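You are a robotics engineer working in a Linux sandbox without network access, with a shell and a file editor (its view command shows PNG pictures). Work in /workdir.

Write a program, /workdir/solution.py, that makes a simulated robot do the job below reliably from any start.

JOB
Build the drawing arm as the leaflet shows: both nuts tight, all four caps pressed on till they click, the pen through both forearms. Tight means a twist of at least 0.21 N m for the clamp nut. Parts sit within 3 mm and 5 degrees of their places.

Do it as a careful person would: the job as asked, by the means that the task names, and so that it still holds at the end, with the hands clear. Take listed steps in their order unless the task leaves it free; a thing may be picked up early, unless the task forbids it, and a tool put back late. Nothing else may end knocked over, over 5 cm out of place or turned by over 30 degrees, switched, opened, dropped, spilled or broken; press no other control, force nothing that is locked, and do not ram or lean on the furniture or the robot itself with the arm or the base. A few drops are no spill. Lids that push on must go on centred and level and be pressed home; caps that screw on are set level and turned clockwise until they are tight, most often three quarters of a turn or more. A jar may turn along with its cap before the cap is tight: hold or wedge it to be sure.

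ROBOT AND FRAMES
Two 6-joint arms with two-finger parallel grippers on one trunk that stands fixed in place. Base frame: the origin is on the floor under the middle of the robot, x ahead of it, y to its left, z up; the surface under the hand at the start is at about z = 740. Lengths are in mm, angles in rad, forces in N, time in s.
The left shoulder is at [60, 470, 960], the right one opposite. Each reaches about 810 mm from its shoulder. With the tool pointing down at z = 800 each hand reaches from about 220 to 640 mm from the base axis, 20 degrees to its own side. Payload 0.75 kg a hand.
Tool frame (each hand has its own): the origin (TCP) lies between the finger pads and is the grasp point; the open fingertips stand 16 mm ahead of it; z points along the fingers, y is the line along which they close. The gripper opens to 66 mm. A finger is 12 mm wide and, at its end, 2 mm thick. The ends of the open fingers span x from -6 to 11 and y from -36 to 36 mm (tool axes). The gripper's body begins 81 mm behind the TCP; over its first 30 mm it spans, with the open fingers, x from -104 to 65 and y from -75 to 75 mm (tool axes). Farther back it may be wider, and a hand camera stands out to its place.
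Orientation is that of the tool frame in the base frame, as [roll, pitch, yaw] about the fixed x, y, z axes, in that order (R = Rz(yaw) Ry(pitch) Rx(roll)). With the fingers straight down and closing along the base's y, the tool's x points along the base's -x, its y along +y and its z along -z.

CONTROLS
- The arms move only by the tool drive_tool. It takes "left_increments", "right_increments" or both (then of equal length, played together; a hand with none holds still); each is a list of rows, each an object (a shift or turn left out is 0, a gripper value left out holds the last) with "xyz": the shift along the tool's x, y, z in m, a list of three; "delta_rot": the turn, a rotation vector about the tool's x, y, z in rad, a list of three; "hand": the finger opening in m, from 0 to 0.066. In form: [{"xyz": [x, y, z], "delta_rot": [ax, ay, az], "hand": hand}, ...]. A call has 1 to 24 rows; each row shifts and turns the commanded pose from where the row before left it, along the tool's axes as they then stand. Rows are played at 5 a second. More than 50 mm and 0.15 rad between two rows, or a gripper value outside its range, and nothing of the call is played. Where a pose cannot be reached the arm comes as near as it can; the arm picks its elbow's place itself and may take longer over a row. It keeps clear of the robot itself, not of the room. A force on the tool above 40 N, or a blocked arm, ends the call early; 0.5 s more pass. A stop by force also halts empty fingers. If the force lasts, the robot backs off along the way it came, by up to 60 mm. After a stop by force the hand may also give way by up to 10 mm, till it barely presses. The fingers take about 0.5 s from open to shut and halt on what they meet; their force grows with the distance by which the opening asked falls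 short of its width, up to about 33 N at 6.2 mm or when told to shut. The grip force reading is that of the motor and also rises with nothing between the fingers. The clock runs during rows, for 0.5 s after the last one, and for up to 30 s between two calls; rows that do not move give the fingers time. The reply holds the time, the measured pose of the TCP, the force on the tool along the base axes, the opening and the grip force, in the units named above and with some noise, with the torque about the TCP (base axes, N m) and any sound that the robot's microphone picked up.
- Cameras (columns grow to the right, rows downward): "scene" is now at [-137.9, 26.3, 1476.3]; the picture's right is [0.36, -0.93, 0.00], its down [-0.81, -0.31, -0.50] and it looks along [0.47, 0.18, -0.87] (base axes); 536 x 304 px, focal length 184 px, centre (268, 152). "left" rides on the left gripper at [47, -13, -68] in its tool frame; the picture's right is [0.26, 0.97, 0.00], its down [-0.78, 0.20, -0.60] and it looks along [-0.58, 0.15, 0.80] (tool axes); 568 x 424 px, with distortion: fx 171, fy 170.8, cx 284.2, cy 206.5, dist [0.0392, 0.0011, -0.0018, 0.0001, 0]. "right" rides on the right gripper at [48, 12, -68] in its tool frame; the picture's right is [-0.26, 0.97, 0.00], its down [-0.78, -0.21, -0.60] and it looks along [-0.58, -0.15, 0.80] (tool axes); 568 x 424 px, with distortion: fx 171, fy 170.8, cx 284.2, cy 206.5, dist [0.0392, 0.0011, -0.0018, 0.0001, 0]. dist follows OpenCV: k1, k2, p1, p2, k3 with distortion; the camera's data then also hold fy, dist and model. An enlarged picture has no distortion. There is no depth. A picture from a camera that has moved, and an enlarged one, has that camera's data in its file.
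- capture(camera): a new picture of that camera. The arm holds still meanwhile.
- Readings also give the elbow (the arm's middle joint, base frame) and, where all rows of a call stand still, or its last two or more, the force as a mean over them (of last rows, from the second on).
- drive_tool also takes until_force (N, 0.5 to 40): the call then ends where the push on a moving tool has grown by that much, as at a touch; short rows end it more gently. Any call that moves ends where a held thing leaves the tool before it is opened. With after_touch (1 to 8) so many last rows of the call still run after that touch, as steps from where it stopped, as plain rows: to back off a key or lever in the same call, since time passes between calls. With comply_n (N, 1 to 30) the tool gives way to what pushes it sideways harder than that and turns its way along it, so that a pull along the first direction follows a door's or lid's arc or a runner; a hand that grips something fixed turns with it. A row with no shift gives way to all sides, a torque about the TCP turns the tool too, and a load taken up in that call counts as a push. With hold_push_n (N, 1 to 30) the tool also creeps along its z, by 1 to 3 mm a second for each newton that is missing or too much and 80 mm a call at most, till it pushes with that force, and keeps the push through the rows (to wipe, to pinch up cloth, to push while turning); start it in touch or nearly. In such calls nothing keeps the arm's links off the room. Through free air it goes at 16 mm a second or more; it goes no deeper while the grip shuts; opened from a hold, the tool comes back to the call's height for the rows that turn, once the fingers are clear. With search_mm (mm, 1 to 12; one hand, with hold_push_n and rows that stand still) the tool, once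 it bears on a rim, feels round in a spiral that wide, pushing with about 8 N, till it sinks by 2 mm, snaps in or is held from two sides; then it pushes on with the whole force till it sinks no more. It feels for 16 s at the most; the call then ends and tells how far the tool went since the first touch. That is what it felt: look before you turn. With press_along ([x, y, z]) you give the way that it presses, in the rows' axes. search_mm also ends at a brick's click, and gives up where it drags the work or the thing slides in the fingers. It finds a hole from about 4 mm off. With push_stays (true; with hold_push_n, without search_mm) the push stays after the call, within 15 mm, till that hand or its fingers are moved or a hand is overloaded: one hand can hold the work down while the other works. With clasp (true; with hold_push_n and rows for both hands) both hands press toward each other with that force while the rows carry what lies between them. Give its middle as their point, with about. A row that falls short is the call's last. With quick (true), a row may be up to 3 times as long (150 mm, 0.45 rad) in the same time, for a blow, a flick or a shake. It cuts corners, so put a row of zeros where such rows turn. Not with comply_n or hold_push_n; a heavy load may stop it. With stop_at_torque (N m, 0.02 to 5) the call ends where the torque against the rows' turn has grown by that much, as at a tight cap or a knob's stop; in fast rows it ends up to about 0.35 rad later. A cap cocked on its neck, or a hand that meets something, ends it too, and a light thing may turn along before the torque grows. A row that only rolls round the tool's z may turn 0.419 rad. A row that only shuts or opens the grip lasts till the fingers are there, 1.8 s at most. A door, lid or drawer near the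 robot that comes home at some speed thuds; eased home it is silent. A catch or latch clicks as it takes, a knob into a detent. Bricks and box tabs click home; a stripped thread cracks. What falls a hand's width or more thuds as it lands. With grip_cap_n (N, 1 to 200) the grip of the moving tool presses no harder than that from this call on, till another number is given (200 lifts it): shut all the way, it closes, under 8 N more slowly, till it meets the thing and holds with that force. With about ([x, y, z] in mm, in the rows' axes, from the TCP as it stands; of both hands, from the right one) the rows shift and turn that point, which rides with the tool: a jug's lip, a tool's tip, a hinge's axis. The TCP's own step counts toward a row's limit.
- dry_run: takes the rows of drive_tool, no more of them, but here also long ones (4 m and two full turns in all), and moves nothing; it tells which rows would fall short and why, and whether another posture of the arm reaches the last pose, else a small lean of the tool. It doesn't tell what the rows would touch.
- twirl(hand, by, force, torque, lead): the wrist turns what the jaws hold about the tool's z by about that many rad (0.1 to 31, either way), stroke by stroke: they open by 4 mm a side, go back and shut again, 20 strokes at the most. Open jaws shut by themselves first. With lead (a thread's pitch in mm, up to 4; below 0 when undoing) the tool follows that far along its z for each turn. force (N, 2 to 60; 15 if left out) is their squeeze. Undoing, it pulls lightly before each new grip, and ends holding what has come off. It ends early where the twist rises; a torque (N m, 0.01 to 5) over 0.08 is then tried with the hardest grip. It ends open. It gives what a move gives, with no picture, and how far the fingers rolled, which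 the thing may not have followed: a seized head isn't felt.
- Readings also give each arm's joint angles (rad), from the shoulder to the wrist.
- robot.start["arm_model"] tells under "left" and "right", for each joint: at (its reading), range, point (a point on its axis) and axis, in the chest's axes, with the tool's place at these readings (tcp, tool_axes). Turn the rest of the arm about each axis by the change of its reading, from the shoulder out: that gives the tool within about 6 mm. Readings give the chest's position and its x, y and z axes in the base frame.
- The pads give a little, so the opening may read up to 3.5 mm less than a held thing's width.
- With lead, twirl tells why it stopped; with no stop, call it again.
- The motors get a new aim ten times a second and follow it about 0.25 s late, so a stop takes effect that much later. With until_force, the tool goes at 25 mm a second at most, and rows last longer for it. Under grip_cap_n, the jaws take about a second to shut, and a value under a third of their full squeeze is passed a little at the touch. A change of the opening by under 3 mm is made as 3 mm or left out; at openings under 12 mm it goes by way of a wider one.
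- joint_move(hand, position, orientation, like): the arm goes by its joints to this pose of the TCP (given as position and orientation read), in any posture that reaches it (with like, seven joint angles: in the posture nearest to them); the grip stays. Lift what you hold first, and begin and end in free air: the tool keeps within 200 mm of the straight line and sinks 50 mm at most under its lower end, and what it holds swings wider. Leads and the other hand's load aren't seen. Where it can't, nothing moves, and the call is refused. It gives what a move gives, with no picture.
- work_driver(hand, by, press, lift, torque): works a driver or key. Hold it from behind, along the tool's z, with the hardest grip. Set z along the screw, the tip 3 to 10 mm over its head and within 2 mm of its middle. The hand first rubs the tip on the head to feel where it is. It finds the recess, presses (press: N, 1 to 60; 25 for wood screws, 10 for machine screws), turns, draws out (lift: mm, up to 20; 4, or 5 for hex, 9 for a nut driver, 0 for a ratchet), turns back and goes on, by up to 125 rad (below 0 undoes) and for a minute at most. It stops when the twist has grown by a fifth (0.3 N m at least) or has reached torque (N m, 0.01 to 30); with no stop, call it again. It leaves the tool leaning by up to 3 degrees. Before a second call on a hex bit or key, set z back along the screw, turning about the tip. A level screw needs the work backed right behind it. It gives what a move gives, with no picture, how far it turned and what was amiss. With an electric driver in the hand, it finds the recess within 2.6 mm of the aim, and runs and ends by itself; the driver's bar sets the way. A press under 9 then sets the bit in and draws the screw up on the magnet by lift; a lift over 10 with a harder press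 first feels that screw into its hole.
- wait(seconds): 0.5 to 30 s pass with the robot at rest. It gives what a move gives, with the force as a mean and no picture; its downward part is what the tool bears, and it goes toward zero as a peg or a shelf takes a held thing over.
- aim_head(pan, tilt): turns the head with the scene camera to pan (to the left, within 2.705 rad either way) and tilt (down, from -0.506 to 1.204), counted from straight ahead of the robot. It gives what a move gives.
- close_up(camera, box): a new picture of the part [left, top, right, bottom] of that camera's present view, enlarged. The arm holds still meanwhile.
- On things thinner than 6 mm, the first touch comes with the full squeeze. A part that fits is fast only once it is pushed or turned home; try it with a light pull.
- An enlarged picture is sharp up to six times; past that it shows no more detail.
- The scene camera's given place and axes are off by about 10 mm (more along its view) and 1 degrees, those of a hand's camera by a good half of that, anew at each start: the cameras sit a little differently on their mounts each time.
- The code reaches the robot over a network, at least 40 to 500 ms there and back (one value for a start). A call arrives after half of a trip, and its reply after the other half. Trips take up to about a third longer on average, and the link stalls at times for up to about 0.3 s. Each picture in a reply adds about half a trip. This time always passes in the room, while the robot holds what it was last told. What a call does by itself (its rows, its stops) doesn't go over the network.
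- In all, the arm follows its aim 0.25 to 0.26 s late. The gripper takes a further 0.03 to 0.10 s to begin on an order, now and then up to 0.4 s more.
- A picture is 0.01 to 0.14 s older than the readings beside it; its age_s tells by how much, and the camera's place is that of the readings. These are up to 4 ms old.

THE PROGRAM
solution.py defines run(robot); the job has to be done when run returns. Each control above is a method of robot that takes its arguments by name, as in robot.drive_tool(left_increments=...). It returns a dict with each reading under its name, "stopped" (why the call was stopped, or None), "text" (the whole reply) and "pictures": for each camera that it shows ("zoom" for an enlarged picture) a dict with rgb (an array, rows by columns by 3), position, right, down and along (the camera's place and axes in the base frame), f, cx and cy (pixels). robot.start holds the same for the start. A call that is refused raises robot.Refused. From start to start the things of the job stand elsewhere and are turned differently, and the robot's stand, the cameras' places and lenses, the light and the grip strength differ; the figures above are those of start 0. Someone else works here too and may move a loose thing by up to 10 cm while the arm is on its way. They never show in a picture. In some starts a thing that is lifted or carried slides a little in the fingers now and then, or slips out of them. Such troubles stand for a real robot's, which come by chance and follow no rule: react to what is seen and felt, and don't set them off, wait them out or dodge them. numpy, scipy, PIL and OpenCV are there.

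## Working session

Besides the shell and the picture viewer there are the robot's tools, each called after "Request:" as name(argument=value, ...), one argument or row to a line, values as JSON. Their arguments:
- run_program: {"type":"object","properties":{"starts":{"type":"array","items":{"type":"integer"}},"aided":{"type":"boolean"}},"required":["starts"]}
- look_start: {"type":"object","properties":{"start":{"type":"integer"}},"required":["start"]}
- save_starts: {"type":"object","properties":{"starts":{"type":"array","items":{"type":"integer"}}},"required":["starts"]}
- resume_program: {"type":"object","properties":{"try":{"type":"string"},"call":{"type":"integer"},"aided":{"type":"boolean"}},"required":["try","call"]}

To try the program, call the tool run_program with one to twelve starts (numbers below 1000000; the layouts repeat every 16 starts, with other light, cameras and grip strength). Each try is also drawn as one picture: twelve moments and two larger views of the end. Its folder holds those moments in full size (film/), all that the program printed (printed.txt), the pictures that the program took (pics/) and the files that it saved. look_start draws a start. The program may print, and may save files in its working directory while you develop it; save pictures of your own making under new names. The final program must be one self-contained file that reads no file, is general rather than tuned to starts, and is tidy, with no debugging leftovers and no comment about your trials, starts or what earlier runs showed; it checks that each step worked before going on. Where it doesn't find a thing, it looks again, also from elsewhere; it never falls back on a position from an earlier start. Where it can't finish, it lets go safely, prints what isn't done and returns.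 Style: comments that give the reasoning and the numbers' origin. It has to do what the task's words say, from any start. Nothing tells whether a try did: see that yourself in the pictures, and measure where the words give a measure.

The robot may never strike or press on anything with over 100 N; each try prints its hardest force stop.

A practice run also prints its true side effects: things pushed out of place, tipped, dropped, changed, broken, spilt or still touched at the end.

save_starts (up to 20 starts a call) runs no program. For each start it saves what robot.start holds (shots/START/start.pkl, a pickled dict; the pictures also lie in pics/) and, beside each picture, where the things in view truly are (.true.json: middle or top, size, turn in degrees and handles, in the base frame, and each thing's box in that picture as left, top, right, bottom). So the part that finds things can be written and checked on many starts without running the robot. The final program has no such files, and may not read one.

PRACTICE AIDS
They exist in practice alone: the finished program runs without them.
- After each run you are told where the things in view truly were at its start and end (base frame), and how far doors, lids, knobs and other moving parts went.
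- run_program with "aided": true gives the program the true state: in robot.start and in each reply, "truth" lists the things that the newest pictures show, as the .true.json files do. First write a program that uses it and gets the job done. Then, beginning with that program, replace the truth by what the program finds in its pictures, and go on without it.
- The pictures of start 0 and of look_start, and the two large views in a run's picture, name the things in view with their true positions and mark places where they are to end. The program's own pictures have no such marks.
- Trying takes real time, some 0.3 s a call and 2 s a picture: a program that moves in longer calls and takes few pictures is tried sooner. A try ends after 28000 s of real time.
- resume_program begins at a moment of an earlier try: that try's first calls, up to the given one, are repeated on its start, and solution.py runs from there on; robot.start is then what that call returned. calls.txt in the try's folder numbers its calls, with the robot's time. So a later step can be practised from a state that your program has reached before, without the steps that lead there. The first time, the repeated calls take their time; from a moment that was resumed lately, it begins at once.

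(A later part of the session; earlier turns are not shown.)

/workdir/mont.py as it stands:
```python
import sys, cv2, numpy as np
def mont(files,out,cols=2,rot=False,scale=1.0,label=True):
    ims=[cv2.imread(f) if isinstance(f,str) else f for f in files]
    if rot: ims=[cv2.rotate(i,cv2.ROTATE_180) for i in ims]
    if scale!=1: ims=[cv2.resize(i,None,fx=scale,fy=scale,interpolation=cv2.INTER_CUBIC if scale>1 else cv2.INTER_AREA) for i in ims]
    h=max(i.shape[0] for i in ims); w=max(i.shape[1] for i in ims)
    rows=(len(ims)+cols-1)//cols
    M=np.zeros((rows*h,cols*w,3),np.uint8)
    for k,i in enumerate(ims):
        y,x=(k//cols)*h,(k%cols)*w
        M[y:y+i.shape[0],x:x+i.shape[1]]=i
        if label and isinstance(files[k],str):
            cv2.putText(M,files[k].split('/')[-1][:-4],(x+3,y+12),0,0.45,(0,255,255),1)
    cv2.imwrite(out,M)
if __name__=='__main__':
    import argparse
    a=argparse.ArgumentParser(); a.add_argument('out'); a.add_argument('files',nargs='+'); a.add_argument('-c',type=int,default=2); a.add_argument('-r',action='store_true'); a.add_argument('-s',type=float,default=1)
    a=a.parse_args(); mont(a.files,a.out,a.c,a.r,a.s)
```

Request:
run_program(
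  starts=[2,7,11,5],
)

```text
start 2: the program ran to its end; ended at 4629 s after 3231 calls; force stops 0; side effects: none; picture: runs/021_start2/film.png
truly, at the start (base frame, mm): drawing slate middle [365.0, 250.0, 761.0], turned -90.0 degrees; servo motor middle [313.0, 34.0, 780.0], turned 159.0 degrees; upper arm middle [485.0, 347.0, 768.0], turned -90.0 degrees; spacer ring middle [308.0, -133.0, 755.0], turned 150.0 degrees; footed forearm middle [565.0, 331.0, 775.0], turned -90.0 degrees; servo motor middle [439.0, -199.0, 780.0], turned 87.0 degrees; upper arm middle [430.0, 347.0, 768.0], turned -90.0 degrees; spacer ring middle [521.0, -467.0, 745.0], turned 100.0 degrees; plain forearm middle [495.0, -254.0, 763.0], turned -90.0 degrees; clamp bar middle [575.0, -240.0, 762.0], turned -90.0 degrees; felt pen middle [574.0, -370.0, 802.0], turned -90.0 degrees; shaft cap middle [361.0, 168.0, 756.0], turned 156.0 degrees; elbow cap middle [355.0, -300.0, 756.0], turned -90.0 degrees; clamp nut middle [671.0, 304.0, 747.0], turned -83.0 degrees; shaft cap middle [480.0, 183.0, 756.0], turned -20.0 degrees; elbow cap middle [314.0, -451.0, 746.0], turned -10.0 degrees
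truly, at the end (base frame, mm): drawing slate middle [328.0, -2.0, 763.0], turned 86.0 degrees; servo motor middle [447.0, 19.0, 789.0], turned -94.0 degrees; upper arm middle [415.0, 76.0, 769.0], turned 98.0 degrees; spacer ring middle [309.0, -132.0, 755.0], turned 150.0 degrees; footed forearm middle [566.0, 333.0, 775.0], turned -90.0 degrees; servo motor middle [445.0, -41.0, 785.0], turned -94.0 degrees; upper arm middle [440.0, 271.0, 768.0], turned -33.0 degrees; spacer ring middle [521.0, -467.0, 745.0], turned 100.0 degrees; plain forearm middle [496.0, -253.0, 763.0], turned -90.0 degrees; clamp bar middle [392.0, -192.0, 754.0], turned -63.0 degrees; felt pen middle [576.0, -369.0, 802.0], turned -91.0 degrees; shaft cap middle [362.0, 169.0, 756.0], turned 156.0 degrees; elbow cap middle [356.0, -299.0, 756.0], turned -90.0 degrees; clamp nut middle [671.0, 304.0, 747.0], turned -83.0 degrees; shaft cap middle [481.0, 184.0, 756.0], turned -20.0 degrees; elbow cap middle [314.0, -451.0, 746.0], turned -10.0 degrees
2434 TROUBLE the clamp bar has turned in the hand
2551 TROUBLE the clamp bar does not go in
2596 TROUBLE the right arm was stopped: stopped in row 6 (right hand): the held thing left the tool; the commanded pose is now the measured one
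2676 TROUBLE the clamp bar does not go in
2700 SKIPPED clamp bar
2721 TROUBLE the nut has slipped
2753 TROUBLE the nut has slipped
2781 TROUBLE the nut has slipped
2809 TROUBLE the nut has slipped
2817 SKIPPED left nut
2880 TROUBLE something is under the right hand
2893 TROUBLE no nut is to be seen
2902 TROUBLE no nut is to be seen
2911 TROUBLE no nut is to be seen
2911 SKIPPED right nut
3014 TROUBLE the upper arm has slipped
3082 TROUBLE the upper arm has slipped
3145 TROUBLE the upper arm has turned in the hand
3215 TROUBLE the upper arm is not in the hand as it should be
Traceback (most recent call last):
  File "solution.py", line 1838, in assemble
    self.measure_load(arm, [arm.look(at(arm.pose @ arm.load[1], part.shape.corners), 8)])
    ~~~~~~~~~~~~~~~~~^^^^^^^^^^^^^^^^^^^^^^^^^^^^^^^^^^^^^^^^^^^^^^^^^^^^^^^^^^^^^^^^^^^^
  File "solution.py", line 1535, in measure_load
    raise Trouble(f'the {part.kind.name} is not in the hand as it should be')
<run_path>.Trouble: the upper arm is not in the hand as it should be
not done: ['clamp bar', 'left nut', 'right upper arm', 'left shaft cap', 'right shaft cap', 'right ring', 'footed forearm', 'left ring', 'plain forearm', 'left elbow cap', 'right elbow cap', 'pen'] calls 3231 cpu 324

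start 7: the program ran to its end; ended at 5210 s after 3063 calls; force stops 0; side effects: none; picture: runs/021_start7/film.png
truly, at the start (base frame, mm): drawing slate middle [415.0, 250.0, 761.0], turned -90.0 degrees; servo motor middle [456.0, 150.0, 780.0], turned -118.0 degrees; upper arm middle [535.0, 347.0, 768.0], turned -90.0 degrees; spacer ring middle [514.0, -156.0, 755.0], turned -3.0 degrees; footed forearm middle [615.0, 331.0, 775.0], turned -90.0 degrees; servo motor middle [345.0, -142.0, 780.0], turned 44.0 degrees; upper arm middle [480.0, 347.0, 768.0], turned -90.0 degrees; spacer ring middle [564.0, -459.0, 745.0], turned 87.0 degrees; plain forearm middle [545.0, -254.0, 763.0], turned -90.0 degrees; clamp bar middle [625.0, -240.0, 762.0], turned -90.0 degrees; felt pen middle [624.0, -370.0, 802.0], turned -90.0 degrees; shaft cap middle [358.0, 135.0, 756.0], turned -33.0 degrees; elbow cap middle [475.0, -493.0, 746.0], turned 84.0 degrees; clamp nut middle [634.0, 134.0, 757.0], turned -134.0 degrees; shaft cap middle [377.0, -31.0, 756.0], turned -65.0 degrees; elbow cap middle [359.0, -454.0, 746.0], turned -44.0 degrees
truly, at the end (base frame, mm): drawing slate middle [339.0, 12.0, 763.0], turned -92.0 degrees; servo motor middle [469.0, 37.0, 790.0], turned -92.0 degrees; upper arm middle [501.0, 279.0, 759.0], turned -53.0 degrees; spacer ring middle [515.0, -155.0, 755.0], turned -3.0 degrees; footed forearm middle [616.0, 333.0, 775.0], turned -90.0 degrees; servo motor middle [459.0, -23.0, 795.0], turned -93.0 degrees; upper arm middle [438.0, 65.0, 803.0], turned 129.0 degrees; spacer ring middle [564.0, -459.0, 745.0], turned 87.0 degrees; plain forearm middle [546.0, -253.0, 763.0], turned -90.0 degrees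; clamp bar middle [482.0, 6.0, 808.0], turned -92.0 degrees; shaft cap middle [359.0, 136.0, 756.0], turned -33.0 degrees; elbow cap middle [475.0, -493.0, 746.0], turned 84.0 degrees; clamp nut middle [484.0, 63.0, 812.0], turned -173.0 degrees; shaft cap middle [403.0, -137.0, 756.0], turned 137.0 degrees; elbow cap middle [359.0, -454.0, 746.0], turned -44.0 degrees; clamp nut middle [377.0, -168.0, 757.0], turned 163.0 degrees
122 TROUBLE the base is not where it was
2561 TROUBLE the left arm was stopped: stopped in row 7 (left hand): the held thing left the tool; the commanded pose is now the measured one
2586 TROUBLE the nut has slipped
2627 TROUBLE the nut has slipped
2656 TROUBLE the nut has slipped
2665 SKIPPED left nut
2684 TROUBLE the nut has slipped
2713 TROUBLE the nut has slipped
2757 TROUBLE the nut has slipped
2788 TROUBLE the nut has slipped
2798 SKIPPED right nut
2842 TROUBLE the upper arm has turned in the hand
2941 TROUBLE the upper arm has slipped
3011 TROUBLE the upper arm is not in the hand as it should be
3044 TROUBLE no way was found to take the upper arm
3061 TROUBLE no way was found to take the upper arm
Traceback (most recent call last):
  File "solution.py", line 1735, in fit_part
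    move = self.fetch(part, lambda: self.plan_for(step, part))
  File "solution.py", line 1706, in fetch
    raise Trouble(f'no way was found to take the {part.kind.name}')
<run_path>.Trouble: no way was found to take the upper arm
not done: ['right nut', 'right upper arm', 'left shaft cap', 'right shaft cap', 'right ring', 'footed forearm', 'left ring', 'plain forearm', 'left elbow cap', 'right elbow cap', 'pen'] calls 3063 cpu 399

start 11: the program ran to its end; ended at 2912 s after 1645 calls; force stops 0; side effects: none; picture: runs/021_start11/film.png
truly, at the start (base frame, mm): drawing slate middle [365.0, 300.0, 761.0], turned -90.0 degrees; servo motor middle [301.0, -13.0, 780.0], turned -87.0 degrees; upper arm middle [485.0, 397.0, 768.0], turned -90.0 degrees; spacer ring middle [421.0, -159.0, 755.0], turned -76.0 degrees; footed forearm middle [565.0, 381.0, 775.0], turned -90.0 degrees; servo motor middle [457.0, -84.0, 780.0], turned -10.0 degrees; upper arm middle [430.0, 397.0, 768.0], turned -90.0 degrees; spacer ring middle [420.0, -250.0, 755.0], turned -90.0 degrees; plain forearm middle [495.0, -204.0, 763.0], turned -90.0 degrees; clamp bar middle [575.0, -190.0, 762.0], turned -90.0 degrees; felt pen middle [574.0, -320.0, 802.0], turned -90.0 degrees; shaft cap middle [305.0, 155.0, 756.0], turned -114.0 degrees; elbow cap middle [355.0, -250.0, 756.0], turned -90.0 degrees; clamp nut middle [635.0, 320.0, 757.0], turned 170.0 degrees; shaft cap middle [328.0, 62.0, 756.0], turned 132.0 degrees; elbow cap middle [326.0, -408.0, 746.0], turned -160.0 degrees
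truly, at the end (base frame, mm): drawing slate middle [312.0, 17.0, 763.0], turned 101.0 degrees; servo motor middle [432.0, 71.0, 790.0], turned -79.0 degrees; upper arm middle [395.0, 88.0, 815.0], turned 146.0 degrees; spacer ring middle [388.0, -42.0, 765.0], turned 148.0 degrees; footed forearm middle [478.0, 269.0, 775.0], turned 172.0 degrees; servo motor middle [444.0, 12.0, 790.0], turned -79.0 degrees; upper arm middle [417.0, -20.0, 803.0], turned -123.0 degrees; spacer ring middle [319.0, -106.0, 755.0], turned -158.0 degrees; plain forearm middle [496.0, -204.0, 763.0], turned -90.0 degrees; clamp bar middle [451.0, 44.0, 801.0], turned -79.0 degrees; felt pen middle [576.0, -320.0, 802.0], turned -90.0 degrees; shaft cap middle [358.0, -34.0, 769.0], turned -79.0 degrees; elbow cap middle [356.0, -250.0, 756.0], turned -90.0 degrees; clamp nut middle [441.0, 100.0, 810.0], turned 30.0 degrees; shaft cap middle [422.0, 69.0, 819.0], turned -150.0 degrees; elbow cap middle [326.0, -408.0, 746.0], turned -160.0 degrees
374 TROUBLE the left arm was stopped: stopped in row 4 (left hand): the held thing left the tool; the commanded pose is now the measured one
1056 TROUBLE the left arm was stopped: stopped in row 7 (left hand): the held thing left the tool; the commanded pose is now the measured one
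1071 TROUBLE no nut is to be seen
1083 TROUBLE no nut is to be seen
1083 SKIPPED left nut
1095 TROUBLE no nut is to be seen
1107 TROUBLE no nut is to be seen
1119 TROUBLE no nut is to be seen
1131 TROUBLE no nut is to be seen
1131 SKIPPED right nut
1266 TROUBLE the fingers missed the shaft cap
1289 TROUBLE something is under the left hand
1371 TROUBLE the ring has turned in the hand
1457 TROUBLE the ring has turned in the hand
1526 TROUBLE the footed forearm has turned in the hand
1571 TROUBLE no way was found to take the footed forearm
1622 TROUBLE something is under the left hand
1643 TROUBLE something is under the left hand
Traceback (most recent call last):
  File "solution.py", line 1492, in pick
    miss = arm.settle(shift(z=above) @ tool, 0.9)
  File "solution.py", line 833, in settle
    raise Trouble(f'something is under the {self.side} hand')
<run_path>.Trouble: something is under the left hand
not done: ['right nut', 'footed forearm', 'left ring', 'plain forearm', 'left elbow cap', 'right elbow cap', 'pen'] calls 1645 cpu 304

start 5: the program did not end by itself; ended at 21209 s after 16094 calls; force stops 0; side effects: da base is still touched; da servo0 is still touched; picture: runs/021_start5/film.png
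truly, at the start (base frame, mm): drawing slate middle [365.0, 200.0, 761.0], turned -90.0 degrees; servo motor middle [435.0, 134.0, 780.0], turned 94.0 degrees; upper arm middle [485.0, 297.0, 768.0], turned -90.0 degrees; footed forearm middle [565.0, 281.0, 775.0], turned -90.0 degrees; servo motor middle [424.0, -219.0, 780.0], turned 158.0 degrees; upper arm middle [430.0, 297.0, 768.0], turned -90.0 degrees; spacer ring middle [623.0, -505.0, 745.0], turned -49.0 degrees; plain forearm middle [495.0, -304.0, 763.0], turned -90.0 degrees; clamp bar middle [575.0, -290.0, 762.0], turned -90.0 degrees; felt pen middle [574.0, -420.0, 802.0], turned -90.0 degrees; shaft cap middle [339.0, 87.0, 756.0], turned -58.0 degrees; elbow cap middle [529.0, -505.0, 746.0], turned 148.0 degrees; clamp nut middle [582.0, 189.0, 757.0], turned -174.0 degrees; shaft cap middle [457.0, 224.0, 756.0], turned -134.0 degrees; elbow cap middle [403.0, -534.0, 746.0], turned 145.0 degrees; clamp nut middle [495.0, -420.0, 757.0], turned -90.0 degrees
truly, at the end (base frame, mm): drawing slate middle [365.0, 200.0, 761.0], turned -90.0 degrees; servo motor middle [451.0, 23.0, 790.0], turned -91.0 degrees; upper arm middle [485.0, 297.0, 768.0], turned -90.0 degrees; footed forearm middle [565.0, 282.0, 775.0], turned -91.0 degrees; servo motor middle [425.0, -220.0, 780.0], turned 158.0 degrees; upper arm middle [430.0, 297.0, 768.0], turned -90.0 degrees; spacer ring middle [623.0, -505.0, 745.0], turned -49.0 degrees; plain forearm middle [495.0, -304.0, 763.0], turned -90.0 degrees; clamp bar middle [575.0, -290.0, 762.0], turned -90.0 degrees; felt pen middle [575.0, -421.0, 802.0], turned -89.0 degrees; shaft cap middle [483.0, 139.0, 756.0], turned -103.0 degrees; elbow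 cap middle [529.0, -505.0, 746.0], turned 148.0 degrees; clamp nut middle [582.0, 189.0, 757.0], turned -174.0 degrees; shaft cap middle [457.0, 224.0, 756.0], turned -134.0 degrees; elbow cap middle [403.0, -534.0, 746.0], turned 145.0 degrees; clamp nut middle [495.0, -420.0, 757.0], turned -90.0 degrees
82 TROUBLE the ring is not where it was
101 TROUBLE the ring is not where it was
```

```bash
cd /workdir && cat > lg.sh <<'E'
#!/bin/bash
# lg.sh run from to width ; repeated kinds of line are thinned
awk -v a=${2:-0} -v b=${3:-99999} '$1>=a && $1<=b' runs/$1/log.txt | grep -v "settled\|CHECKPOINT" | awk '{ if ($2==p) n++; else n=0; p=$2; if (n<5) print }' | cut -c1-${4:-120}
E
./lg.sh 021_start11 90 1140 110 | cut -c1-110
```

```text
90 grip 18.80 miss [0.6 -0.9 1.1 0.0 0.0 0.1] [0.5 -0.2 -0.3 -0.0 -0.2 0.1]
95 load servo 0.88 [0.5 0.4 -0.3 -0.1 -0.1 0.0] 0.88
102 inspect servo 0.80 [-0.9 0.1 0.4 0.6 0.2 0.0]
106 grip 18.80 miss [0.3 -1.0 0.9 -0.1 0.1 0.3] [0.1 -0.2 -0.7 0.0 -0.1 -0.2]
109 load servo 0.91 [0.1 0.3 -0.1 -0.0 -0.0 -0.5] 0.91
118 base 0.96 [0.1 -0.2 0.1 0.1 -0.1 0.0]
126 base 0.92 [-0.6 -0.2 0.2 0.0 -0.1 0.8]
126 STEP left servo
131 inspect servo 0.80 [-0.1 -0.2 -0.2 -0.0 0.4 -0.1]
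135 grip 39.00 miss [2.5 0.5 0.3 -0.0 -0.6 -0.3] [0.4 0.1 -0.3 0.2 -0.0 0.3]
136 move right True 1.08 lean 30.00 [0.0 0.0 20.0] 56 56
140 load servo 0.73 [-0.3 0.2 0.3 0.1 0.1 -0.5] 0.73
140 seat-base 0.89 [-0.6 -0.2 0.5 -0.0 -0.0 -0.1]
148 hover [-0.3 0.9 0.4] [-0.2 0.0 -0.1]
149 sunk [-0.0 -0.3 8.6] 7.13 [0.9 1.5 2.8] 
150 sunk [-0.1 -0.2 3.2] 0.13 [-1.6 -0.2 2.7] 
151 sunk [-0.2 -0.4 0.2] -2.50 [-6.0 -4.4 3.1] 
152 load servo 0.75 [-0.1 -0.0 0.0 0.0 -0.0 -0.0] 0.75
152 seen [-0.2 -0.5 0.1]
155 after [-0.3 -0.6 -0.0] [0.2 0.1]
155 STEP right servo
157 inspect servo 0.70 [0.7 -0.5 -1.6 0.3 0.1 -0.1]
163 grip 18.80 miss [0.4 -0.3 0.2 0.1 0.0 -0.1] [-0.1 -0.1 -0.5 0.0 -0.0 -0.1]
164 move right True 0.37 lean 20.00 [0.0 0.0 20.0] 36 36
169 load servo 0.73 [1.1 0.3 -0.6 0.1 0.2 -0.5] 0.73
169 seat-base 0.92 [-0.2 -0.5 -0.2 0.0 -0.1 0.1]
172 hover [0.6 0.2 2.0] [0.0 -0.0 0.1]
173 sunk [-0.0 -0.0 8.1] 5.51 [0.8 2.0 3.6] 
174 sunk [-0.1 -0.3 2.1] -1.49 [1.5 2.6 3.5] 
175 sunk [0.1 -0.2 0.5] -2.50 [0.6 2.2 4.0] 
176 load servo 0.75 [-0.2 -0.1 0.2 0.0 0.1 0.2] 0.75
176 seen [0.0 -0.1 0.3]
179 after [0.2 0.0 -0.0] [0.3 -0.3]
179 STEP slate
184 inspect slate 1.00 [0.0 -0.2 0.7 -0.3 0.1 -0.2]
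189 grip 54.70 miss [2.1 -0.6 1.2 -0.1 -0.3 0.0] [0.8 -0.2 0.0 -0.2 -0.0 -0.1]
190 move left True 0.11 lean 0.00 [0.0 0.0 5.5] 66 66
194 load slate 0.97 [-0.9 0.3 -0.1 0.2 -0.1 -0.1] 0.97
194 seat-base 0.87 [0.9 0.9 0.2 -0.0 0.2 0.0]
200 hover [-0.2 0.5 -0.1] [-0.1 0.0 -0.1]
201 sunk [1.0 -1.0 3.7] -0.40 [2.7 -5.0 11.4] 
202 felt None 
203 searched [-2.2 -1.2 -1.2]
204 load slate 0.92 [-0.4 -0.0 -1.3 0.1 -0.8 -0.5] 0.92
204 seen [-2.1 -0.7 0.1]
207 after [-1.8 0.1 -0.3] [0.2 -0.1]
207 STEP clamp bar
212 inspect clamp bar 0.96 [-1.0 -0.6 0.2 0.1 0.0 0.0]
217 grip 16.90 miss [0.3 -0.4 -0.6 0.1 0.3 -0.1] [2.3 1.0 0.1 0.4 -0.5 -0.2]
218 move right True 1.50 lean -25.00 [0.0 0.0 5.5] 34 34
221 load clamp bar 0.92 [-0.6 0.2 0.8 0.0 -0.2 -0.3] 0.92
221 seat-base 0.86 [-2.5 0.1 -1.0 0.1 -0.3 -0.3]
227 hover [0.7 0.2 1.3] [-0.1 0.3 -0.2]
228 sunk [-0.1 0.2 22.2] 17.23 [-2.9 -2.8 3.2] 
231 load clamp bar 0.96 [0.0 -0.0 0.1 -0.0 -0.1 0.0] 0.96
231 seat-base 0.88 [-0.3 -0.5 0.1 0.1 -0.0 0.0]
237 hover [-0.3 0.0 0.2] [0.2 0.0 0.3]
238 sunk [0.2 0.2 20.7] 18.29 [2.0 3.1 2.4] 
239 sunk [0.5 -0.2 15.9] 11.29 [1.7 0.8 2.6] 
240 sunk [0.3 0.0 7.6] 4.29 [-0.7 -0.3 2.8] 
241 sunk [0.5 0.5 1.3] -2.50 [-0.9 0.3 1.5] 
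242 load clamp bar 0.93 [-0.2 0.1 -0.4 0.0 0.2 -0.1] 0.93
242 seen [0.4 0.5 1.7]
245 after [0.5 0.4 0.7] [0.2 0.0]
245 STEP left nut
250 inspect nut 0.91 [-14.2 -6.1 10.4 -0.4 1.0 1.4]
258 grip 26.60 miss [0.5 0.5 2.7 -0.0 -0.4 0.2] [-0.4 0.3 -1.0 0.0 0.2 -0.0]
259 move left True 1.69 lean -10.00 [0.0 0.0 6.5] 44 44
263 load nut 0.76 [-3.8 1.0 0.5 0.0 -5.2 -0.1] 0.71
263 seat-base 0.80 [0.9 0.5 0.7 0.0 0.2 0.1]
269 hover [-0.2 -0.2 0.4] [-0.2 0.1 0.1]
270 sunk [1.0 0.8 13.3] 10.08 [1.7 -1.3 3.9] 
271 sunk [1.8 0.1 13.2] 5.00 [-3.9 3.7 8.0] 
274 load nut 0.82 [-0.1 0.0 0.1 0.0 0.1 -0.0] 0.82
274 seat-base 0.89 [-0.2 -0.2 -0.1 0.0 0.0 0.0]
279 hover [-0.1 -0.5 -1.4] [0.1 0.2 0.2]
280 sunk [1.8 0.0 14.2] 11.89 [2.9 -3.7 1.3] 
281 sunk [2.5 -0.9 7.8] 5.00 [3.6 -5.5 2.7] 
282 load nut 0.80 [-0.1 0.0 -0.2 0.0 0.1 -0.0] 0.80
282 seen [2.5 -1.0 8.1]
286 nut 0.84 [-0.7 0.8 6.0] [0.7 -0.0]
286 lean 0.00
286 stroke 0 miss [-4.0 0.1 -29.2]
290 gripped 27.20 9.00
291   rolled [-5.1 -2.1] [2.0 0.9 -2.2] 25.50 
292   rolled [-5.0 2.7] [1.3 -1.4 -2.5] 25.50 
293   rolled [-1.0 9.4] [-1.1 -1.2 -3.1] 25.50 
294   rolled [-3.1 -1.6] [-0.9 1.0 -3.8] 25.50 
297 nut 0.82 [-1.3 2.2 5.1] [0.6 -0.1]
297 lean 0.00
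297 stroke 1 miss [0.5 -0.8 2.1]
304 gripped 27.20 7.80
305   rolled [-4.1 7.8] [2.3 3.7 -3.9] 25.50 
306   rolled [-6.0 -0.6] [-0.4 0.7 -4.5] 25.50 
307   rolled [-9.0 12.4] [-4.3 -0.3 -6.2] 25.50 
308   rolled [-2.1 -1.3] [-1.3 3.8 -7.0] 25.50 
311 nut 0.77 [0.2 4.8 4.4] [0.1 -0.3]
311 lean 0.00
311 stroke 2 miss [-0.5 1.4 3.6]
319 gripped 27.40 8.60
320   rolled [-7.0 -3.9] [1.0 1.7 -0.6] 27.20 
321   rolled [-6.0 -2.8] [-0.4 0.5 -0.3] 27.20 
322   rolled [-7.9 5.2] [-2.6 -0.4 -0.7] 25.60 
323   rolled [-5.0 -1.1] [-1.2 1.8 -1.0] 25.60 
326 nut 0.78 [0.4 6.6 3.0] [0.5 -0.3]
326 lean 0.00
326 stroke 3 miss [-0.3 0.8 -0.1]
328 gripped 27.40 8.70
329   rolled [-5.0 -2.1] [1.4 1.0 0.1] 27.20 
330   rolled [-4.0 -4.5] [0.8 -1.0 -0.9] 27.20 
331   rolled [-7.9 -3.2] [-1.6 -0.5 -0.7] 25.50 
332   rolled [-4.9 0.8] [-1.0 0.4 -1.0] 25.50 
335 nut 0.79 [-0.7 8.0 1.8] [0.6 -0.6]
335 lean 0.00
335 stroke 4 miss [0.9 0.4 0.1]
337 gripped 27.40 8.40
338   rolled [-5.1 -3.5] [1.2 -0.5 0.1] 27.20 
339   rolled [-7.9 -5.1] [0.4 -0.9 0.1] 27.20 
340   rolled [-9.0 -7.2] [-1.2 -2.2 -0.2] 25.50 
341   rolled [-1.2 -11.5] [-0.1 -0.2 -0.4] 25.50 
344 nut 0.80 [0.3 7.9 0.9] [0.3 -0.3]
344 lean 0.00
344 stroke 5 miss [1.2 0.9 -0.2]
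348 gripped 27.40 8.50
349   rolled [-4.9 -8.5] [1.9 0.3 -1.2] 27.00 
350   rolled [-6.0 -10.0] [0.4 -0.5 -1.2] 25.50 
351   rolled [-5.9 -11.0] [-0.7 -0.6 -1.5] 25.50 
352   rolled [-7.0 -15.0] [-0.7 0.6 -1.8] 25.50 
355 nut 0.82 [-0.9 9.6 -0.2] [0.5 -0.4]
355 lean 0.00
355 stroke 6 miss [-0.1 -0.4 2.3]
360 gripped 27.40 9.50
361   rolled [-3.9 -12.8] [1.8 2.9 -1.3] 27.00 
362   rolled [-11.0 -6.2] [-0.7 0.4 -0.9] 25.50 
363   rolled [-3.0 -10.6] [-2.0 0.2 -1.2] 25.50 
364   rolled [-1.9 -7.4] [-0.4 2.3 -1.7] 25.50 
367 nut 0.80 [0.1 12.0 -1.4] [0.5 -0.4]
367 lean 0.00
367 stroke 7 miss [1.2 0.8 0.5]
371 gripped 27.60 4.80
372   rolled [-17.0 -5.5] [4.5 6.2 -2.5] 26.20 
374 TROUBLE the left arm was stopped: stopped in row 4 (left hand): the held thing left the tool; the commande
393 inspect nut 0.91 [-3.7 1.8 -0.2 0.5 0.7 1.9]
400 grip 26.40 miss [0.1 -0.8 0.5 -0.0 0.2 0.0] [2.5 0.3 -0.3 0.1 -0.8 0.3]
401 move right False 0.50 lean 0.00 [0.0 0.0 6.5] 44 44
404 load nut 0.78 [2.3 0.1 -1.4 -0.1 0.2 -0.0] 0.78
414 inspect nut 0.92 [0.1 1.6 -0.2 0.5 0.4 4.1]
422 grip 26.80 miss [0.5 -0.5 1.8 -0.3 -0.3 0.1] [-0.2 0.9 -3.0 0.3 0.3 0.0]
423 move left True 0.75 lean 0.00 [0.0 0.0 6.5] 44 44
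426 load nut 0.76 [-1.1 0.8 0.5 0.0 -2.1 -0.0] 0.73
426 seat-base 0.92 [-0.0 -0.2 0.4 -0.0 -0.3 -0.0]
429 hover [-0.4 -0.5 0.1] [0.0 0.1 0.3]
430 sunk [0.9 -0.1 13.2] 10.38 [-0.7 0.0 9.0] 
431 sunk [1.8 -1.1 12.7] 5.00 [-1.4 -1.6 12.1] 
434 load nut 0.79 [0.4 -0.1 -0.6 -0.1 -3.1 -0.0] 0.75
434 seat-base 0.91 [0.1 -0.1 -0.0 -0.0 0.0 -0.0]
436 hover [0.3 0.1 -1.1] [0.1 -0.2 -0.3]
437 sunk [0.8 -0.9 13.8] 11.60 [-1.7 1.4 4.8] 
438 sunk [1.6 -2.7 13.1] 5.00 [0.0 -1.9 13.7] 
441 load nut 0.83 [0.2 -0.1 -0.3 -0.2 -5.0 -0.1] 0.73
441 seat-base 0.93 [-0.0 -0.1 0.1 -0.0 0.0 -0.0]
444 hover [-0.0 -0.1 0.1] [0.1 -0.2 0.1]
445 sunk [0.2 -0.1 12.1] 10.39 [-0.7 -1.7 8.9] 
446 sunk [0.2 -0.6 11.9] 5.00 [-3.6 2.0 14.5] 
447 sunk [0.1 -0.6 11.8] 5.00 [-3.5 2.9 15.9] 
448 sunk [0.2 -0.7 11.8] 5.00 [-3.6 2.2 16.2] 
449 sunk [0.2 -0.7 11.8] 5.00 [-4.3 1.8 14.8] 
459 felt None 
460 searched [-0.8 2.3 10.5]
461 sunk [-0.6 2.2 10.4] 5.00 [-2.8 4.6 10.5] 
462 sunk [-0.5 2.1 10.4] 5.00 [-4.3 5.3 18.6] 
463 sunk [-0.4 2.0 10.3] 5.00 [-4.5 5.5 17.9] 
464 sunk [-0.4 2.0 10.3] 5.00 [-3.9 5.0 18.3] 
465 sunk [-0.2 1.9 10.3] 5.00 [-3.4 5.1 16.7] 
1008 load nut 0.89 [0.8 -0.3 -3.9 -0.1 0.1 -0.1] 0.89
1008 seen [0.5 -0.0 12.7]
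1012 nut 0.91 [1.2 0.4 12.9] [-2.3 0.5]
1012 lean 0.00
1012 stroke 0 miss [-3.0 2.0 -11.7]
1018 gripped 25.50 7.50
1019   rolled [-1.0 1.6] [1.4 1.0 -2.8] 25.50 
1020   rolled [-8.0 10.0] [0.4 -0.2 -3.1] 25.50 
1021   rolled [3.1 2.0] [-1.0 -1.1 -2.7] 25.50 
1022   rolled [-1.9 11.0] [-0.6 0.7 -2.6] 25.50 
1025 nut 0.94 [1.1 1.5 12.8] [-0.2 0.6]
1025 lean 0.00
1025 stroke 1 miss [-0.2 -0.8 4.8]
1029 gripped 27.20 8.30
1030   rolled [-2.0 0.5] [0.5 0.8 -2.2] 27.00 
1031   rolled [-4.0 -2.1] [-0.7 1.0 -3.0] 25.50 
1032   rolled [-2.0 0.4] [-0.2 0.9 -3.0] 25.50 
1033   rolled [-4.0 0.4] [-0.0 0.4 -2.6] 25.50 
1036 nut 0.75 [-0.4 3.6 12.1] [0.6 -0.3]
1036 lean 0.00
1036 stroke 2 miss [1.0 -1.1 3.0]
1041 gripped 27.40 8.60
1042   rolled [2.8 2.8] [3.3 3.4 -1.7] 25.50 
1043   rolled [-5.1 -2.7] [0.3 -0.1 -1.0] 25.50 
1044   rolled [-2.0 -14.4] [1.0 1.4 -0.9] 25.50 
1045   rolled [2.0 -6.5] [0.6 2.2 -1.0] 25.50 
1048 nut 0.78 [-4.4 7.2 -2.3] [0.9 -0.7]
1048 lean 0.00
1048 stroke 3 miss [3.2 -3.2 -11.6]
1054 gripped 27.40 9.00
1056 TROUBLE the left arm was stopped: stopped in row 7 (left hand): the held thing left the tool; the command
1071 TROUBLE no nut is to be seen
1083 TROUBLE no nut is to be seen
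1083 SKIPPED left nut
1095 STEP right nut
1095 TROUBLE no nut is to be seen
1107 TROUBLE no nut is to be seen
1119 TROUBLE no nut is to be seen
1131 TROUBLE no nut is to be seen
1131 SKIPPED right nut
```

```bash
cd /workdir; for r in 021_start11 021_start2 021_start7 021_start5 020_start11; do echo $r; ls -l --time-style=+%H:%M:%S runs/$r/ck_*.pkl runs/$r/solution.py runs/$r/printed.txt | awk '{print $6,$7}' | sed 's#runs/[^/]*/##' | sort | tr '\n' ' '; echo; grep CHECKPOINT runs/$r/log.txt | cut -d' ' -f1,3- | tr '\n' ';'; echo; done; ls -l --time-style=+%H:%M:%S runs/021_start11/pics | awk '{print $6,$7}' | sort | awk 'NR%60==2' | tr '\n' ' '; uptime; ps aux --sort=-%cpu | head -5 | cut -c1-150
```

```text
021_start11
05:19:36 solution.py 05:21:45 ck_61.pkl 05:25:09 ck_126.pkl 05:26:08 ck_155.pkl 05:27:00 ck_179.pkl 05:28:36 ck_207.pkl 05:30:33 ck_245.pkl 06:12:32 ck_1095.pkl 06:12:59 ck_1143.pkl 06:13:41 ck_1165.pkl 06:14:52 ck_1205.pkl 06:16:32 ck_1256.pkl 06:18:39 ck_1341.pkl 06:24:07 ck_1510.pkl 06:28:39 printed.txt 
61 set up t 112 cpu 31;126 dragged t 347 cpu 84;155 left servo t 415 cpu 89;179 right servo t 470 cpu 93;207 slate t 548 cpu 96;245 clamp bar t 622 cpu 99;1095 left nut t 1788 cpu 141;1143 right nut t 1788 cpu 146;1165 left upper arm t 1866 cpu 149;1205 right upper arm t 1944 cpu 151;1256 left shaft cap t 2048 cpu 156;1341 right shaft cap t 2218 cpu 168;1510 right ring t 2575 cpu 198;
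021_start2
05:19:33 solution.py 05:21:46 ck_64.pkl 05:23:11 ck_91.pkl 06:12:37 ck_1410.pkl 06:33:16 ck_2381.pkl 06:34:20 ck_2404.pkl 06:47:49 ck_2710.pkl 06:51:56 ck_2828.pkl 06:54:00 ck_2920.pkl 06:55:27 ck_2971.pkl 07:04:24 printed.txt 
64 set up t 130 cpu 26;91 dragged t 224 cpu 44;1410 left servo t 1661 cpu 62;2381 right servo t 2754 cpu 76;2404 slate t 2817 cpu 77;2710 clamp bar t 3489 cpu 119;2828 left nut t 3775 cpu 184;2920 right nut t 3896 cpu 213;2971 left upper arm t 4034 cpu 217;
021_start7
05:19:36 solution.py 05:21:51 ck_59.pkl 05:23:08 ck_88.pkl 05:28:00 ck_176.pkl 06:15:27 ck_1267.pkl 06:16:14 ck_1298.pkl 06:47:08 ck_2437.pkl 06:55:48 ck_2672.pkl 07:01:18 ck_2805.pkl 07:04:11 ck_2904.pkl 07:15:10 printed.txt 
59 set up t 140 cpu 25;88 dragged t 241 cpu 32;176 left servo t 494 cpu 48;1267 right servo t 1899 cpu 66;1298 slate t 1974 cpu 69;2437 clamp bar t 3470 cpu 87;2672 left nut t 4093 cpu 163;2805 right nut t 4503 cpu 243;2904 left upper arm t 4723 cpu 255;
021_start5
05:19:33 solution.py 05:21:32 ck_58.pkl 05:23:21 printed.txt 05:24:16 ck_122.pkl 
58 set up t 140 cpu 20;122 dragged t 330 cpu 48;
020_start11
04:56:31 solution.py 04:58:37 ck_61.pkl 05:02:32 ck_130.pkl 05:03:46 ck_160.pkl 05:05:31 ck_203.pkl 05:06:20 ck_230.pkl 05:10:29 printed.txt 
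61 set up t 113 cpu 31;130 dragged t 350 cpu 100;160 left servo t 424 cpu 105;203 right servo t 523 cpu 128;230 slate t 583 cpu 130;
00:00:00 000_left.json 00:00:00 070_zoom.json 00:00:00 1134_zoom.json 00:00:00 1164_zoom.json 00:00:00 1194_zoom.json 00:00:00 1315_zoom.json 00:00:00 1383_zoom.json 00:00:00 1523_zoom.json 00:00:00 1622_zoom.json 00:00:00 1695_zoom.json 00:00:00 269_zoom.json 00:00:00 451_zoom.json  13:23:55 up 10:44,  0 users,  load average: 0.04, 0.02, 0.00
USER       PID %CPU %MEM    VSZ   RSS TTY      STAT START   TIME COMMAND
agent     4670 11.1  0.0   5724  2956 ?        S    13:23   0:00 bash /dev/fd/3
root         1  0.3  0.3  65700 13324 ?        S<Ll 02:39   2:17 /process_api --firecracker-init --addr 0.0.0.0:2024 --max-ws-buffer-size 32768 --bloc
root      4572  0.1  0.0      0     0 ?        I    13:22   0:00 [kdamond.0]
```

```bash
cd /workdir && R=runs/021_start11; python3 mont.py v/m.png $R/n0245_after.jpg $R/n0263_load.jpg $R/n0263_seat-base.jpg $R/n0286_nut.jpg $R/n0335_nut.jpg $R/n0367_nut.jpg $R/n0426_seat-base.jpg $R/n1165_after.jpg -c 4 -s 0.8; ./lg.sh 021_start11 1140 1650 100
```

```text
1143 STEP left upper arm
1145 inspect upper arm 0.94 [0.9 -0.7 1.4 -0.4 0.2 -0.1]
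1150 grip 16.90 miss [0.3 1.0 0.0 0.2 -0.3 0.1] [-0.2 0.1 -0.4 -0.0 0.1 0.0]
1151 move left True 0.32 lean 0.00 [18.0 0.0 5.5] 34 34
1155 load upper arm 0.96 [0.9 0.4 -0.1 -0.0 0.1 0.2] 0.96
1155 seat-base 0.83 [-0.3 -0.3 0.4 -0.0 0.1 -0.1]
1155 seat-carrier 0.81 [0.9 0.8 -0.1 0.0 -0.5 0.1]
1157 hover [-0.1 -0.3 1.4] [0.3 -0.1 -0.1]
1158 sunk [0.4 0.3 17.5] 16.13 [2.5 -3.1 1.8] 
1159 sunk [0.3 -0.0 14.4] 9.13 [0.7 -3.2 11.7] 
1160 sunk [0.1 -0.1 3.6] 2.13 [0.5 -0.4 1.6] 
1161 sunk [0.3 -0.2 1.2] -2.50 [-1.2 -0.4 7.3] 
1162 load upper arm 0.86 [-0.1 0.1 0.3 0.0 -0.0 -0.2] 0.86
1162 seen [0.5 -0.1 0.9]
1165 after [0.6 0.6 0.8] [1.2 0.3]
1165 STEP right upper arm
1168 inspect upper arm 0.90 [1.0 -0.4 1.3 -0.4 0.3 -0.2]
1175 grip 17.30 miss [2.6 1.3 1.7 0.2 -0.0 0.2] [0.9 -0.2 -0.3 -0.0 -0.4 -0.3]
1176 move left True 1.12 lean 20.00 [18.0 0.0 5.5] 34 34
1180 load upper arm 0.91 [0.8 0.5 0.5 -0.4 0.1 0.7] 0.91
1180 seat-base 0.94 [1.0 1.1 -0.4 0.1 -0.0 0.0]
1180 seat-carrier 0.81 [0.1 0.1 0.0 0.1 0.2 0.2]
1187 hover [0.0 0.0 -0.5] [-0.1 -0.0 0.0]
1188 sunk [1.2 -0.9 19.3] 18.02 [1.6 -2.1 1.8] 
1189 sunk [1.3 -1.1 15.0] 11.02 [6.8 -7.4 9.6] 
1190 sunk [1.5 -2.4 14.9] 4.02 [-0.3 1.0 13.3] 
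1193 load upper arm 0.88 [-0.1 -0.1 -0.0 -0.2 -0.3 -1.3] 0.88
1193 seat-base 0.88 [-0.2 0.0 0.1 0.0 0.0 -0.0]
1193 seat-carrier 0.78 [-0.1 0.4 0.0 -0.0 0.0 -0.1]
1196 hover [-0.3 -0.1 0.9] [0.2 -0.0 0.0]
1197 sunk [1.0 -0.1 19.0] 16.64 [2.5 -3.8 1.9] 
1198 sunk [0.9 -1.6 14.3] 9.64 [7.4 -8.6 10.5] 
1199 sunk [0.9 -0.5 5.9] 2.64 [1.0 -2.7 4.1] 
1200 sunk [0.7 -0.5 2.3] -2.50 [1.3 -3.5 2.8] 
1201 sunk [0.5 -0.6 1.4] -2.50 [0.7 -2.7 4.7] 
1202 load upper arm 0.84 [-0.0 0.1 0.1 -0.1 -0.4 0.1] 0.84
1202 seen [0.5 -0.6 1.4]
1205 after [0.7 0.0 1.0] [1.5 0.0]
1205 STEP left shaft cap
1208 inspect shaft cap 0.94 [0.4 -0.5 0.1 0.1 -0.3 44.3]
1214 grip 16.50 miss [1.1 -1.2 -0.4 0.1 -0.3 0.2] [0.7 0.1 -0.3 -0.3 0.1 -0.0]
1215 move left True 0.01 lean 5.00 [0.0 0.0 6.5] 34 34
1220 load shaft cap 0.92 [-0.8 0.6 -0.4 -0.1 -0.1 -0.1] 0.92
1220 seat-base 0.87 [0.6 -0.6 0.6 -0.1 0.1 0.2]
1220 seat-carrier 0.75 [-0.7 -1.0 0.0 -0.8 0.1 -1.0]
1227 hover [0.5 -0.4 0.4] [-0.0 0.1 -0.1]
1228 sunk [0.4 -0.8 7.7] 3.07 [-0.6 -0.6 8.4] 
1231 load shaft cap 0.91 [0.0 0.0 0.0 -0.1 -0.1 -0.1] 0.91
1231 seat-base 0.86 [-0.1 -0.0 0.1 -0.1 0.1 0.0]
1231 seat-carrier 0.76 [0.1 -0.1 -0.1 0.2 -0.1 -0.1]
1235 hover [0.4 0.3 1.8] [-0.2 0.2 -0.0]
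1236 sunk [0.4 -0.7 7.6] 2.00 [-1.8 -0.2 8.0] 
1239 load shaft cap 0.90 [-0.0 0.0 0.1 -0.1 -0.1 -0.1] 0.90
1239 seat-base 0.89 [0.2 -0.0 0.1 -0.0 0.1 0.0]
1239 seat-carrier 0.76 [-0.1 0.1 0.0 -0.0 -0.1 -0.1]
1243 hover [-0.2 -0.4 -0.8] [-0.2 0.1 0.3]
1244 sunk [0.5 -0.4 7.8] 4.26 [2.6 -1.9 7.1] 
1245 felt stopped in row 2 (left hand): it sank and bears again, or is held from two sides; the comm
1246 searched [0.0 -0.7 2.0]
1247 press 5 [-0.2 -0.5 0.9] [3.2 -2.6 16.5] 
1247 : [-0.098, 0.869]
1248 press 10 [-0.3 -0.3 0.9] [1.9 -2.1 18.1] 
1248 : [-0.098, 0.869]
1249 press 15 [-0.3 -0.4 0.9] [7.5 -7.7 23.3] 
1249 : [-0.098, 0.869]
1250 press 20 [-0.5 -0.3 0.9] [1.6 -2.4 24.3] 
1250 : [-0.098, 0.869]
1251 press 25 [-0.6 -0.1 0.3] [7.7 -7.9 28.9] 
1251 : [-0.098, 0.869]
1253 load shaft cap 0.95 [0.1 0.0 -0.7 0.0 -0.2 0.0] 0.95
1253 seen [-0.7 0.0 0.8]
1256 after [0.1 0.5 0.7] [0.2 0.3]
1256 STEP right shaft cap
1260 inspect shaft cap 0.91 [0.4 -1.6 0.7 0.1 0.1 -4.4]
1266 grip 0.00 miss [-0.0 0.4 13.6 0.1 0.1 -0.2] [0.4 -0.6 0.1 -0.1 -0.0 0.0]
1266 TROUBLE the fingers missed the shaft cap
1285 inspect shaft cap 0.90 [-0.4 0.2 0.2 -0.0 -0.0 2.6]
1289 TROUBLE something is under the left hand
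1308 inspect shaft cap 0.85 [0.1 0.1 0.5 -0.1 0.0 6.4]
1315 grip 16.50 miss [1.9 -0.5 1.9 -0.2 -0.4 0.3] [0.2 -0.1 -0.2 -0.0 -0.0 0.0]
1316 move left True 0.37 lean 20.00 [0.0 0.0 6.5] 34 34
1321 load shaft cap 0.93 [-0.2 0.5 -0.0 -0.0 -0.1 -0.1] 0.93
1321 seat-base 0.86 [-0.5 0.3 0.4 0.1 -0.0 0.1]
1321 seat-carrier 0.85 [-0.0 0.0 -0.2 0.0 0.1 0.1]
1330 hover [1.3 -0.7 1.0] [0.2 0.1 -0.1]
1331 sunk [-0.8 0.6 2.9] 2.51 [0.7 -1.7 3.4] 
1332 press 5 [-1.0 0.3 2.2] [0.8 -2.8 9.3] 
1332 : [-0.098, 0.869]
1333 press 10 [-1.1 0.3 2.0] [-0.4 -1.7 14.7] 
1333 : [-0.098, 0.869]
1334 press 15 [-1.1 0.7 1.3] [2.3 -5.5 17.7] 
1334 : [-0.098, 0.869]
1335 press 20 [-1.4 2.2 1.0] [2.5 -3.3 23.0] 
1335 : [-0.098, 0.869]
1336 press 25 [-1.4 2.9 0.4] [4.4 -5.9 26.1] 
1336 : [-0.098, 0.869]
1338 load shaft cap 0.92 [0.1 0.4 -0.1 -0.0 -0.0 -0.0] 0.92
1338 seen [-1.7 2.5 0.2]
1341 after [-0.8 0.4 0.8] [1.7 -1.2]
1341 STEP right ring
1345 inspect ring 0.98 [-0.2 -0.5 -0.2 -0.3 -0.5 -2.2]
1353 grip 16.50 miss [0.5 -0.8 0.4 0.2 0.0 0.1] [0.8 0.0 -0.5 -0.1 -0.2 0.1]
1354 move right True 0.21 lean 5.00 [0.0 0.0 5.5] 34 34
1357 load ring 0.86 [-0.4 0.2 0.0 0.1 -0.1 0.1] 0.86
1357 seat-base 0.94 [0.2 0.3 0.6 -0.1 -0.0 -0.0]
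1357 seat-carrier 0.77 [-1.8 0.0 -0.2 -0.0 0.1 -0.3]
1364 hover [-0.5 -0.0 0.4] [0.1 0.0 -0.1]
1365 sunk [0.7 -0.5 24.8] 23.13 [0.6 1.0 2.9] 
1366 sunk [0.9 -0.4 21.8] 16.13 [1.2 0.1 7.0] 
1367 sunk [1.4 -1.6 16.0] 9.13 [-2.6 -4.4 8.1] 
1368 sunk [3.3 0.6 12.4] 2.13 [1.6 1.1 9.9] 
1371 load ring 0.82 [0.3 0.3 -1.1 0.0 -17.8 0.0] 0.49
1371 seat-base 0.94 [-0.2 0.1 0.2 -0.0 -0.1 0.0]
1371 seat-carrier 0.76 [0.8 -0.2 0.5 0.2 -0.6 0.4]
1371 TROUBLE the ring has turned in the hand
1376 let go at 1.62
1394 inspect ring 0.93 [0.0 -1.1 0.0 0.0 0.1 4.3]
1402 grip 16.70 miss [0.3 0.1 1.5 -0.1 0.0 0.1] [1.3 1.5 -0.3 0.5 -0.5 0.1]
1403 move right True 0.21 lean 5.00 [0.0 0.0 5.5] 34 34
1407 load ring 0.84 [0.1 0.3 -0.1 0.0 -0.1 0.0] 0.84
1407 seat-base 0.95 [0.3 0.2 0.7 -0.1 -0.0 -0.0]
1407 seat-carrier 0.76 [-0.1 0.1 0.2 0.1 -0.1 0.1]
1416 hover [0.1 0.9 0.2] [0.1 0.1 -0.0]
1417 sunk [0.9 0.1 24.7] 23.33 [0.5 1.7 2.9] 
1418 sunk [1.1 -0.6 18.9] 16.33 [1.3 0.5 5.5] 
1419 sunk [2.0 -1.1 16.2] 9.33 [-0.5 -2.7 8.9] 
1420 sunk [3.6 0.1 13.3] 2.33 [-0.5 -2.3 10.6] 
1423 load ring 0.81 [0.6 0.2 -0.8 0.1 -12.6 0.0] 0.53
1423 seat-base 0.94 [0.2 0.0 0.2 -0.0 -0.1 0.0]
1423 seat-carrier 0.76 [0.1 -0.1 -0.0 -0.1 -0.3 -0.0]
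1428 hover [0.3 -0.7 -0.6] [0.3 -0.1 0.2]
1429 sunk [0.9 1.5 25.6] 24.13 [1.3 0.7 3.0] 
1430 sunk [2.0 1.0 19.4] 17.13 [-0.4 -1.3 5.7] 
1431 sunk [3.2 1.6 17.0] 10.13 [-1.4 -0.9 8.4] 
1432 sunk [4.6 3.0 13.8] 3.13 [0.5 0.0 9.3] 
1435 load ring 0.81 [-0.0 0.1 0.7 -0.0 -9.0 -0.0] 0.62
1435 seat-base 0.94 [0.1 0.4 0.2 -0.0 -0.1 0.0]
1435 seat-carrier 0.76 [-0.2 0.1 -0.1 0.1 0.4 0.2]
1443 hover [-0.2 0.1 -0.7] [-0.2 -0.1 -0.1]
1444 sunk [1.2 -0.5 23.9] 24.20 [0.3 2.0 4.5] 
1445 sunk [0.5 -0.6 19.5] 17.20 [-1.4 -1.4 6.8] 
1446 sunk [-0.1 -0.9 16.1] 10.20 [-5.1 -6.4 13.0] 
1447 sunk [0.9 -0.4 11.5] 3.20 [-6.9 -8.6 15.2] 
1448 felt None 
1449 searched [-4.8 -0.4 8.5]
1450 sunk [-3.4 -0.4 8.7] 1.51 [-3.6 -8.3 15.4] 
1451 felt None 
1452 searched [-5.0 -3.5 9.1]
1453 sunk [-4.1 -3.8 8.9] 2.14 [-4.4 -7.3 14.4] 
1454 sunk [-3.9 -3.6 7.1] -2.50 [-6.8 -9.5 18.3] 
1457 load ring 0.89 [-0.4 -0.2 0.4 -0.0 -0.0 -0.0] 0.89
1457 seat-base 0.94 [-1.3 -0.3 0.1 0.0 -0.0 -0.3]
1457 seat-carrier 0.50 [-0.7 -4.6 1.6 0.8 -0.9 -1.8]
1457 TROUBLE the ring has turned in the hand
1462 let go at 3.39
1479 inspect ring 0.98 [-0.8 -0.1 0.6 -0.3 -0.2 -2.3]
1485 grip 16.70 miss [0.8 0.7 0.8 -0.1 -0.2 0.0] [0.7 0.6 0.1 0.4 0.1 -0.1]
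1486 move right True 0.40 lean 5.00 [0.0 0.0 5.5] 34 34
1489 load ring 0.84 [-0.1 0.2 0.3 0.0 -0.1 0.0] 0.84
1489 seat-base 0.93 [0.1 0.1 0.6 -0.1 -0.0 0.0]
1489 seat-carrier 0.54 [-0.0 0.8 0.9 0.3 -0.5 0.3]
1494 hover [-0.2 -0.7 0.6] [0.1 0.0 0.0]
1495 sunk [1.5 1.2 26.7] 22.95 [0.8 2.5 2.9] 
1498 load ring 0.85 [0.0 0.0 -0.0 0.0 -0.1 0.0] 0.85
1498 seat-base 0.94 [0.2 0.2 0.2 -0.0 -0.1 0.0]
1498 seat-carrier 0.55 [0.4 1.1 2.3 1.0 -0.9 0.8]
1501 hover [-0.2 0.5 -1.2] [0.1 -0.1 -0.2]
1502 sunk [0.6 -0.4 24.4] 24.66 [1.2 1.1 3.2] 
1503 sunk [0.3 -1.2 17.5] 17.66 [-2.9 -1.1 4.1] 
1504 sunk [1.0 -0.2 11.0] 10.66 [0.6 2.0 2.5] 
1505 sunk [0.4 -1.0 3.1] 3.66 [1.1 -0.1 3.5] 
1506 sunk [0.6 -0.4 -3.3] -2.50 [-0.8 -1.6 1.6] 
1507 load ring 0.86 [0.3 0.1 -0.7 -0.0 -0.2 -0.0] 0.86
1507 seen [0.6 -0.2 -2.6]
1510 after [0.7 -0.7 -2.8] [0.2 -0.2]
1510 STEP footed forearm
1514 inspect footed forearm 0.88 [0.2 -0.6 0.6 -0.2 -0.3 0.1]
1521 grip 16.90 miss [-0.3 1.3 -0.6 0.0 -0.1 -0.2] [-0.2 1.2 -0.5 0.3 0.0 0.0]
1522 move left True 0.03 lean 0.00 [0.0 0.0 5.5] 34 34
1526 load footed forearm 0.93 [-0.4 0.7 -0.0 0.0 -0.3 -0.4] 0.93
1526 seat-base 0.85 [0.1 -0.9 -0.9 0.1 0.2 -0.0]
1526 seat-carrier 0.73 [-1.4 -0.1 1.2 -2.3 -0.2 -0.5]
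1526 TROUBLE the footed forearm has turned in the hand
1546 let go at 0.72
1564 inspect footed forearm 0.88 [22.2 10.5 0.4 -179.9 0.2 -0.8]
1566 inspect footed forearm 0.60 [-22.0 1.1 -9.8 2.8 -2.0 -0.0]
1567 inspect footed forearm 0.65 [-21.9 0.6 -5.6 2.8 -5.0 -0.3]
1569 inspect footed forearm 0.83 [0.9 -11.5 5.0 175.9 0.5 7.4]
1571 inspect footed forearm 0.86 [22.8 11.1 0.7 -178.9 -0.9 0.3]
1571 TROUBLE no way was found to take the footed forearm
1589 inspect footed forearm 0.75 [-0.3 1.1 -0.3 0.1 -0.0 -0.2]
1600 grip 4.40 miss [-3.1 1.6 4.4 -0.3 0.1 0.2] [0.4 -0.1 -0.7 0.0 -0.2 0.1]
1601 move left False 3.33 lean -50.00 [82.4 0.0 -22.0] 21 21
1604 load footed forearm 0.72 [-0.5 0.7 -0.5 -0.0 0.0 0.1] 0.72
1614 inspect footed forearm 0.37 [-4.5 -16.7 -33.1 171.8 -53.1 0.4]
1615 inspect footed forearm 0.89 [-0.6 -19.5 -33.5 169.5 -58.8 0.1]
1618 inspect footed forearm 0.81 [0.2 0.6 1.0 -0.1 -0.1 0.0]
1622 TROUBLE something is under the left hand
1639 inspect footed forearm 0.72 [0.3 0.2 -0.7 0.4 -0.0 0.0]
1643 TROUBLE something is under the left hand
```

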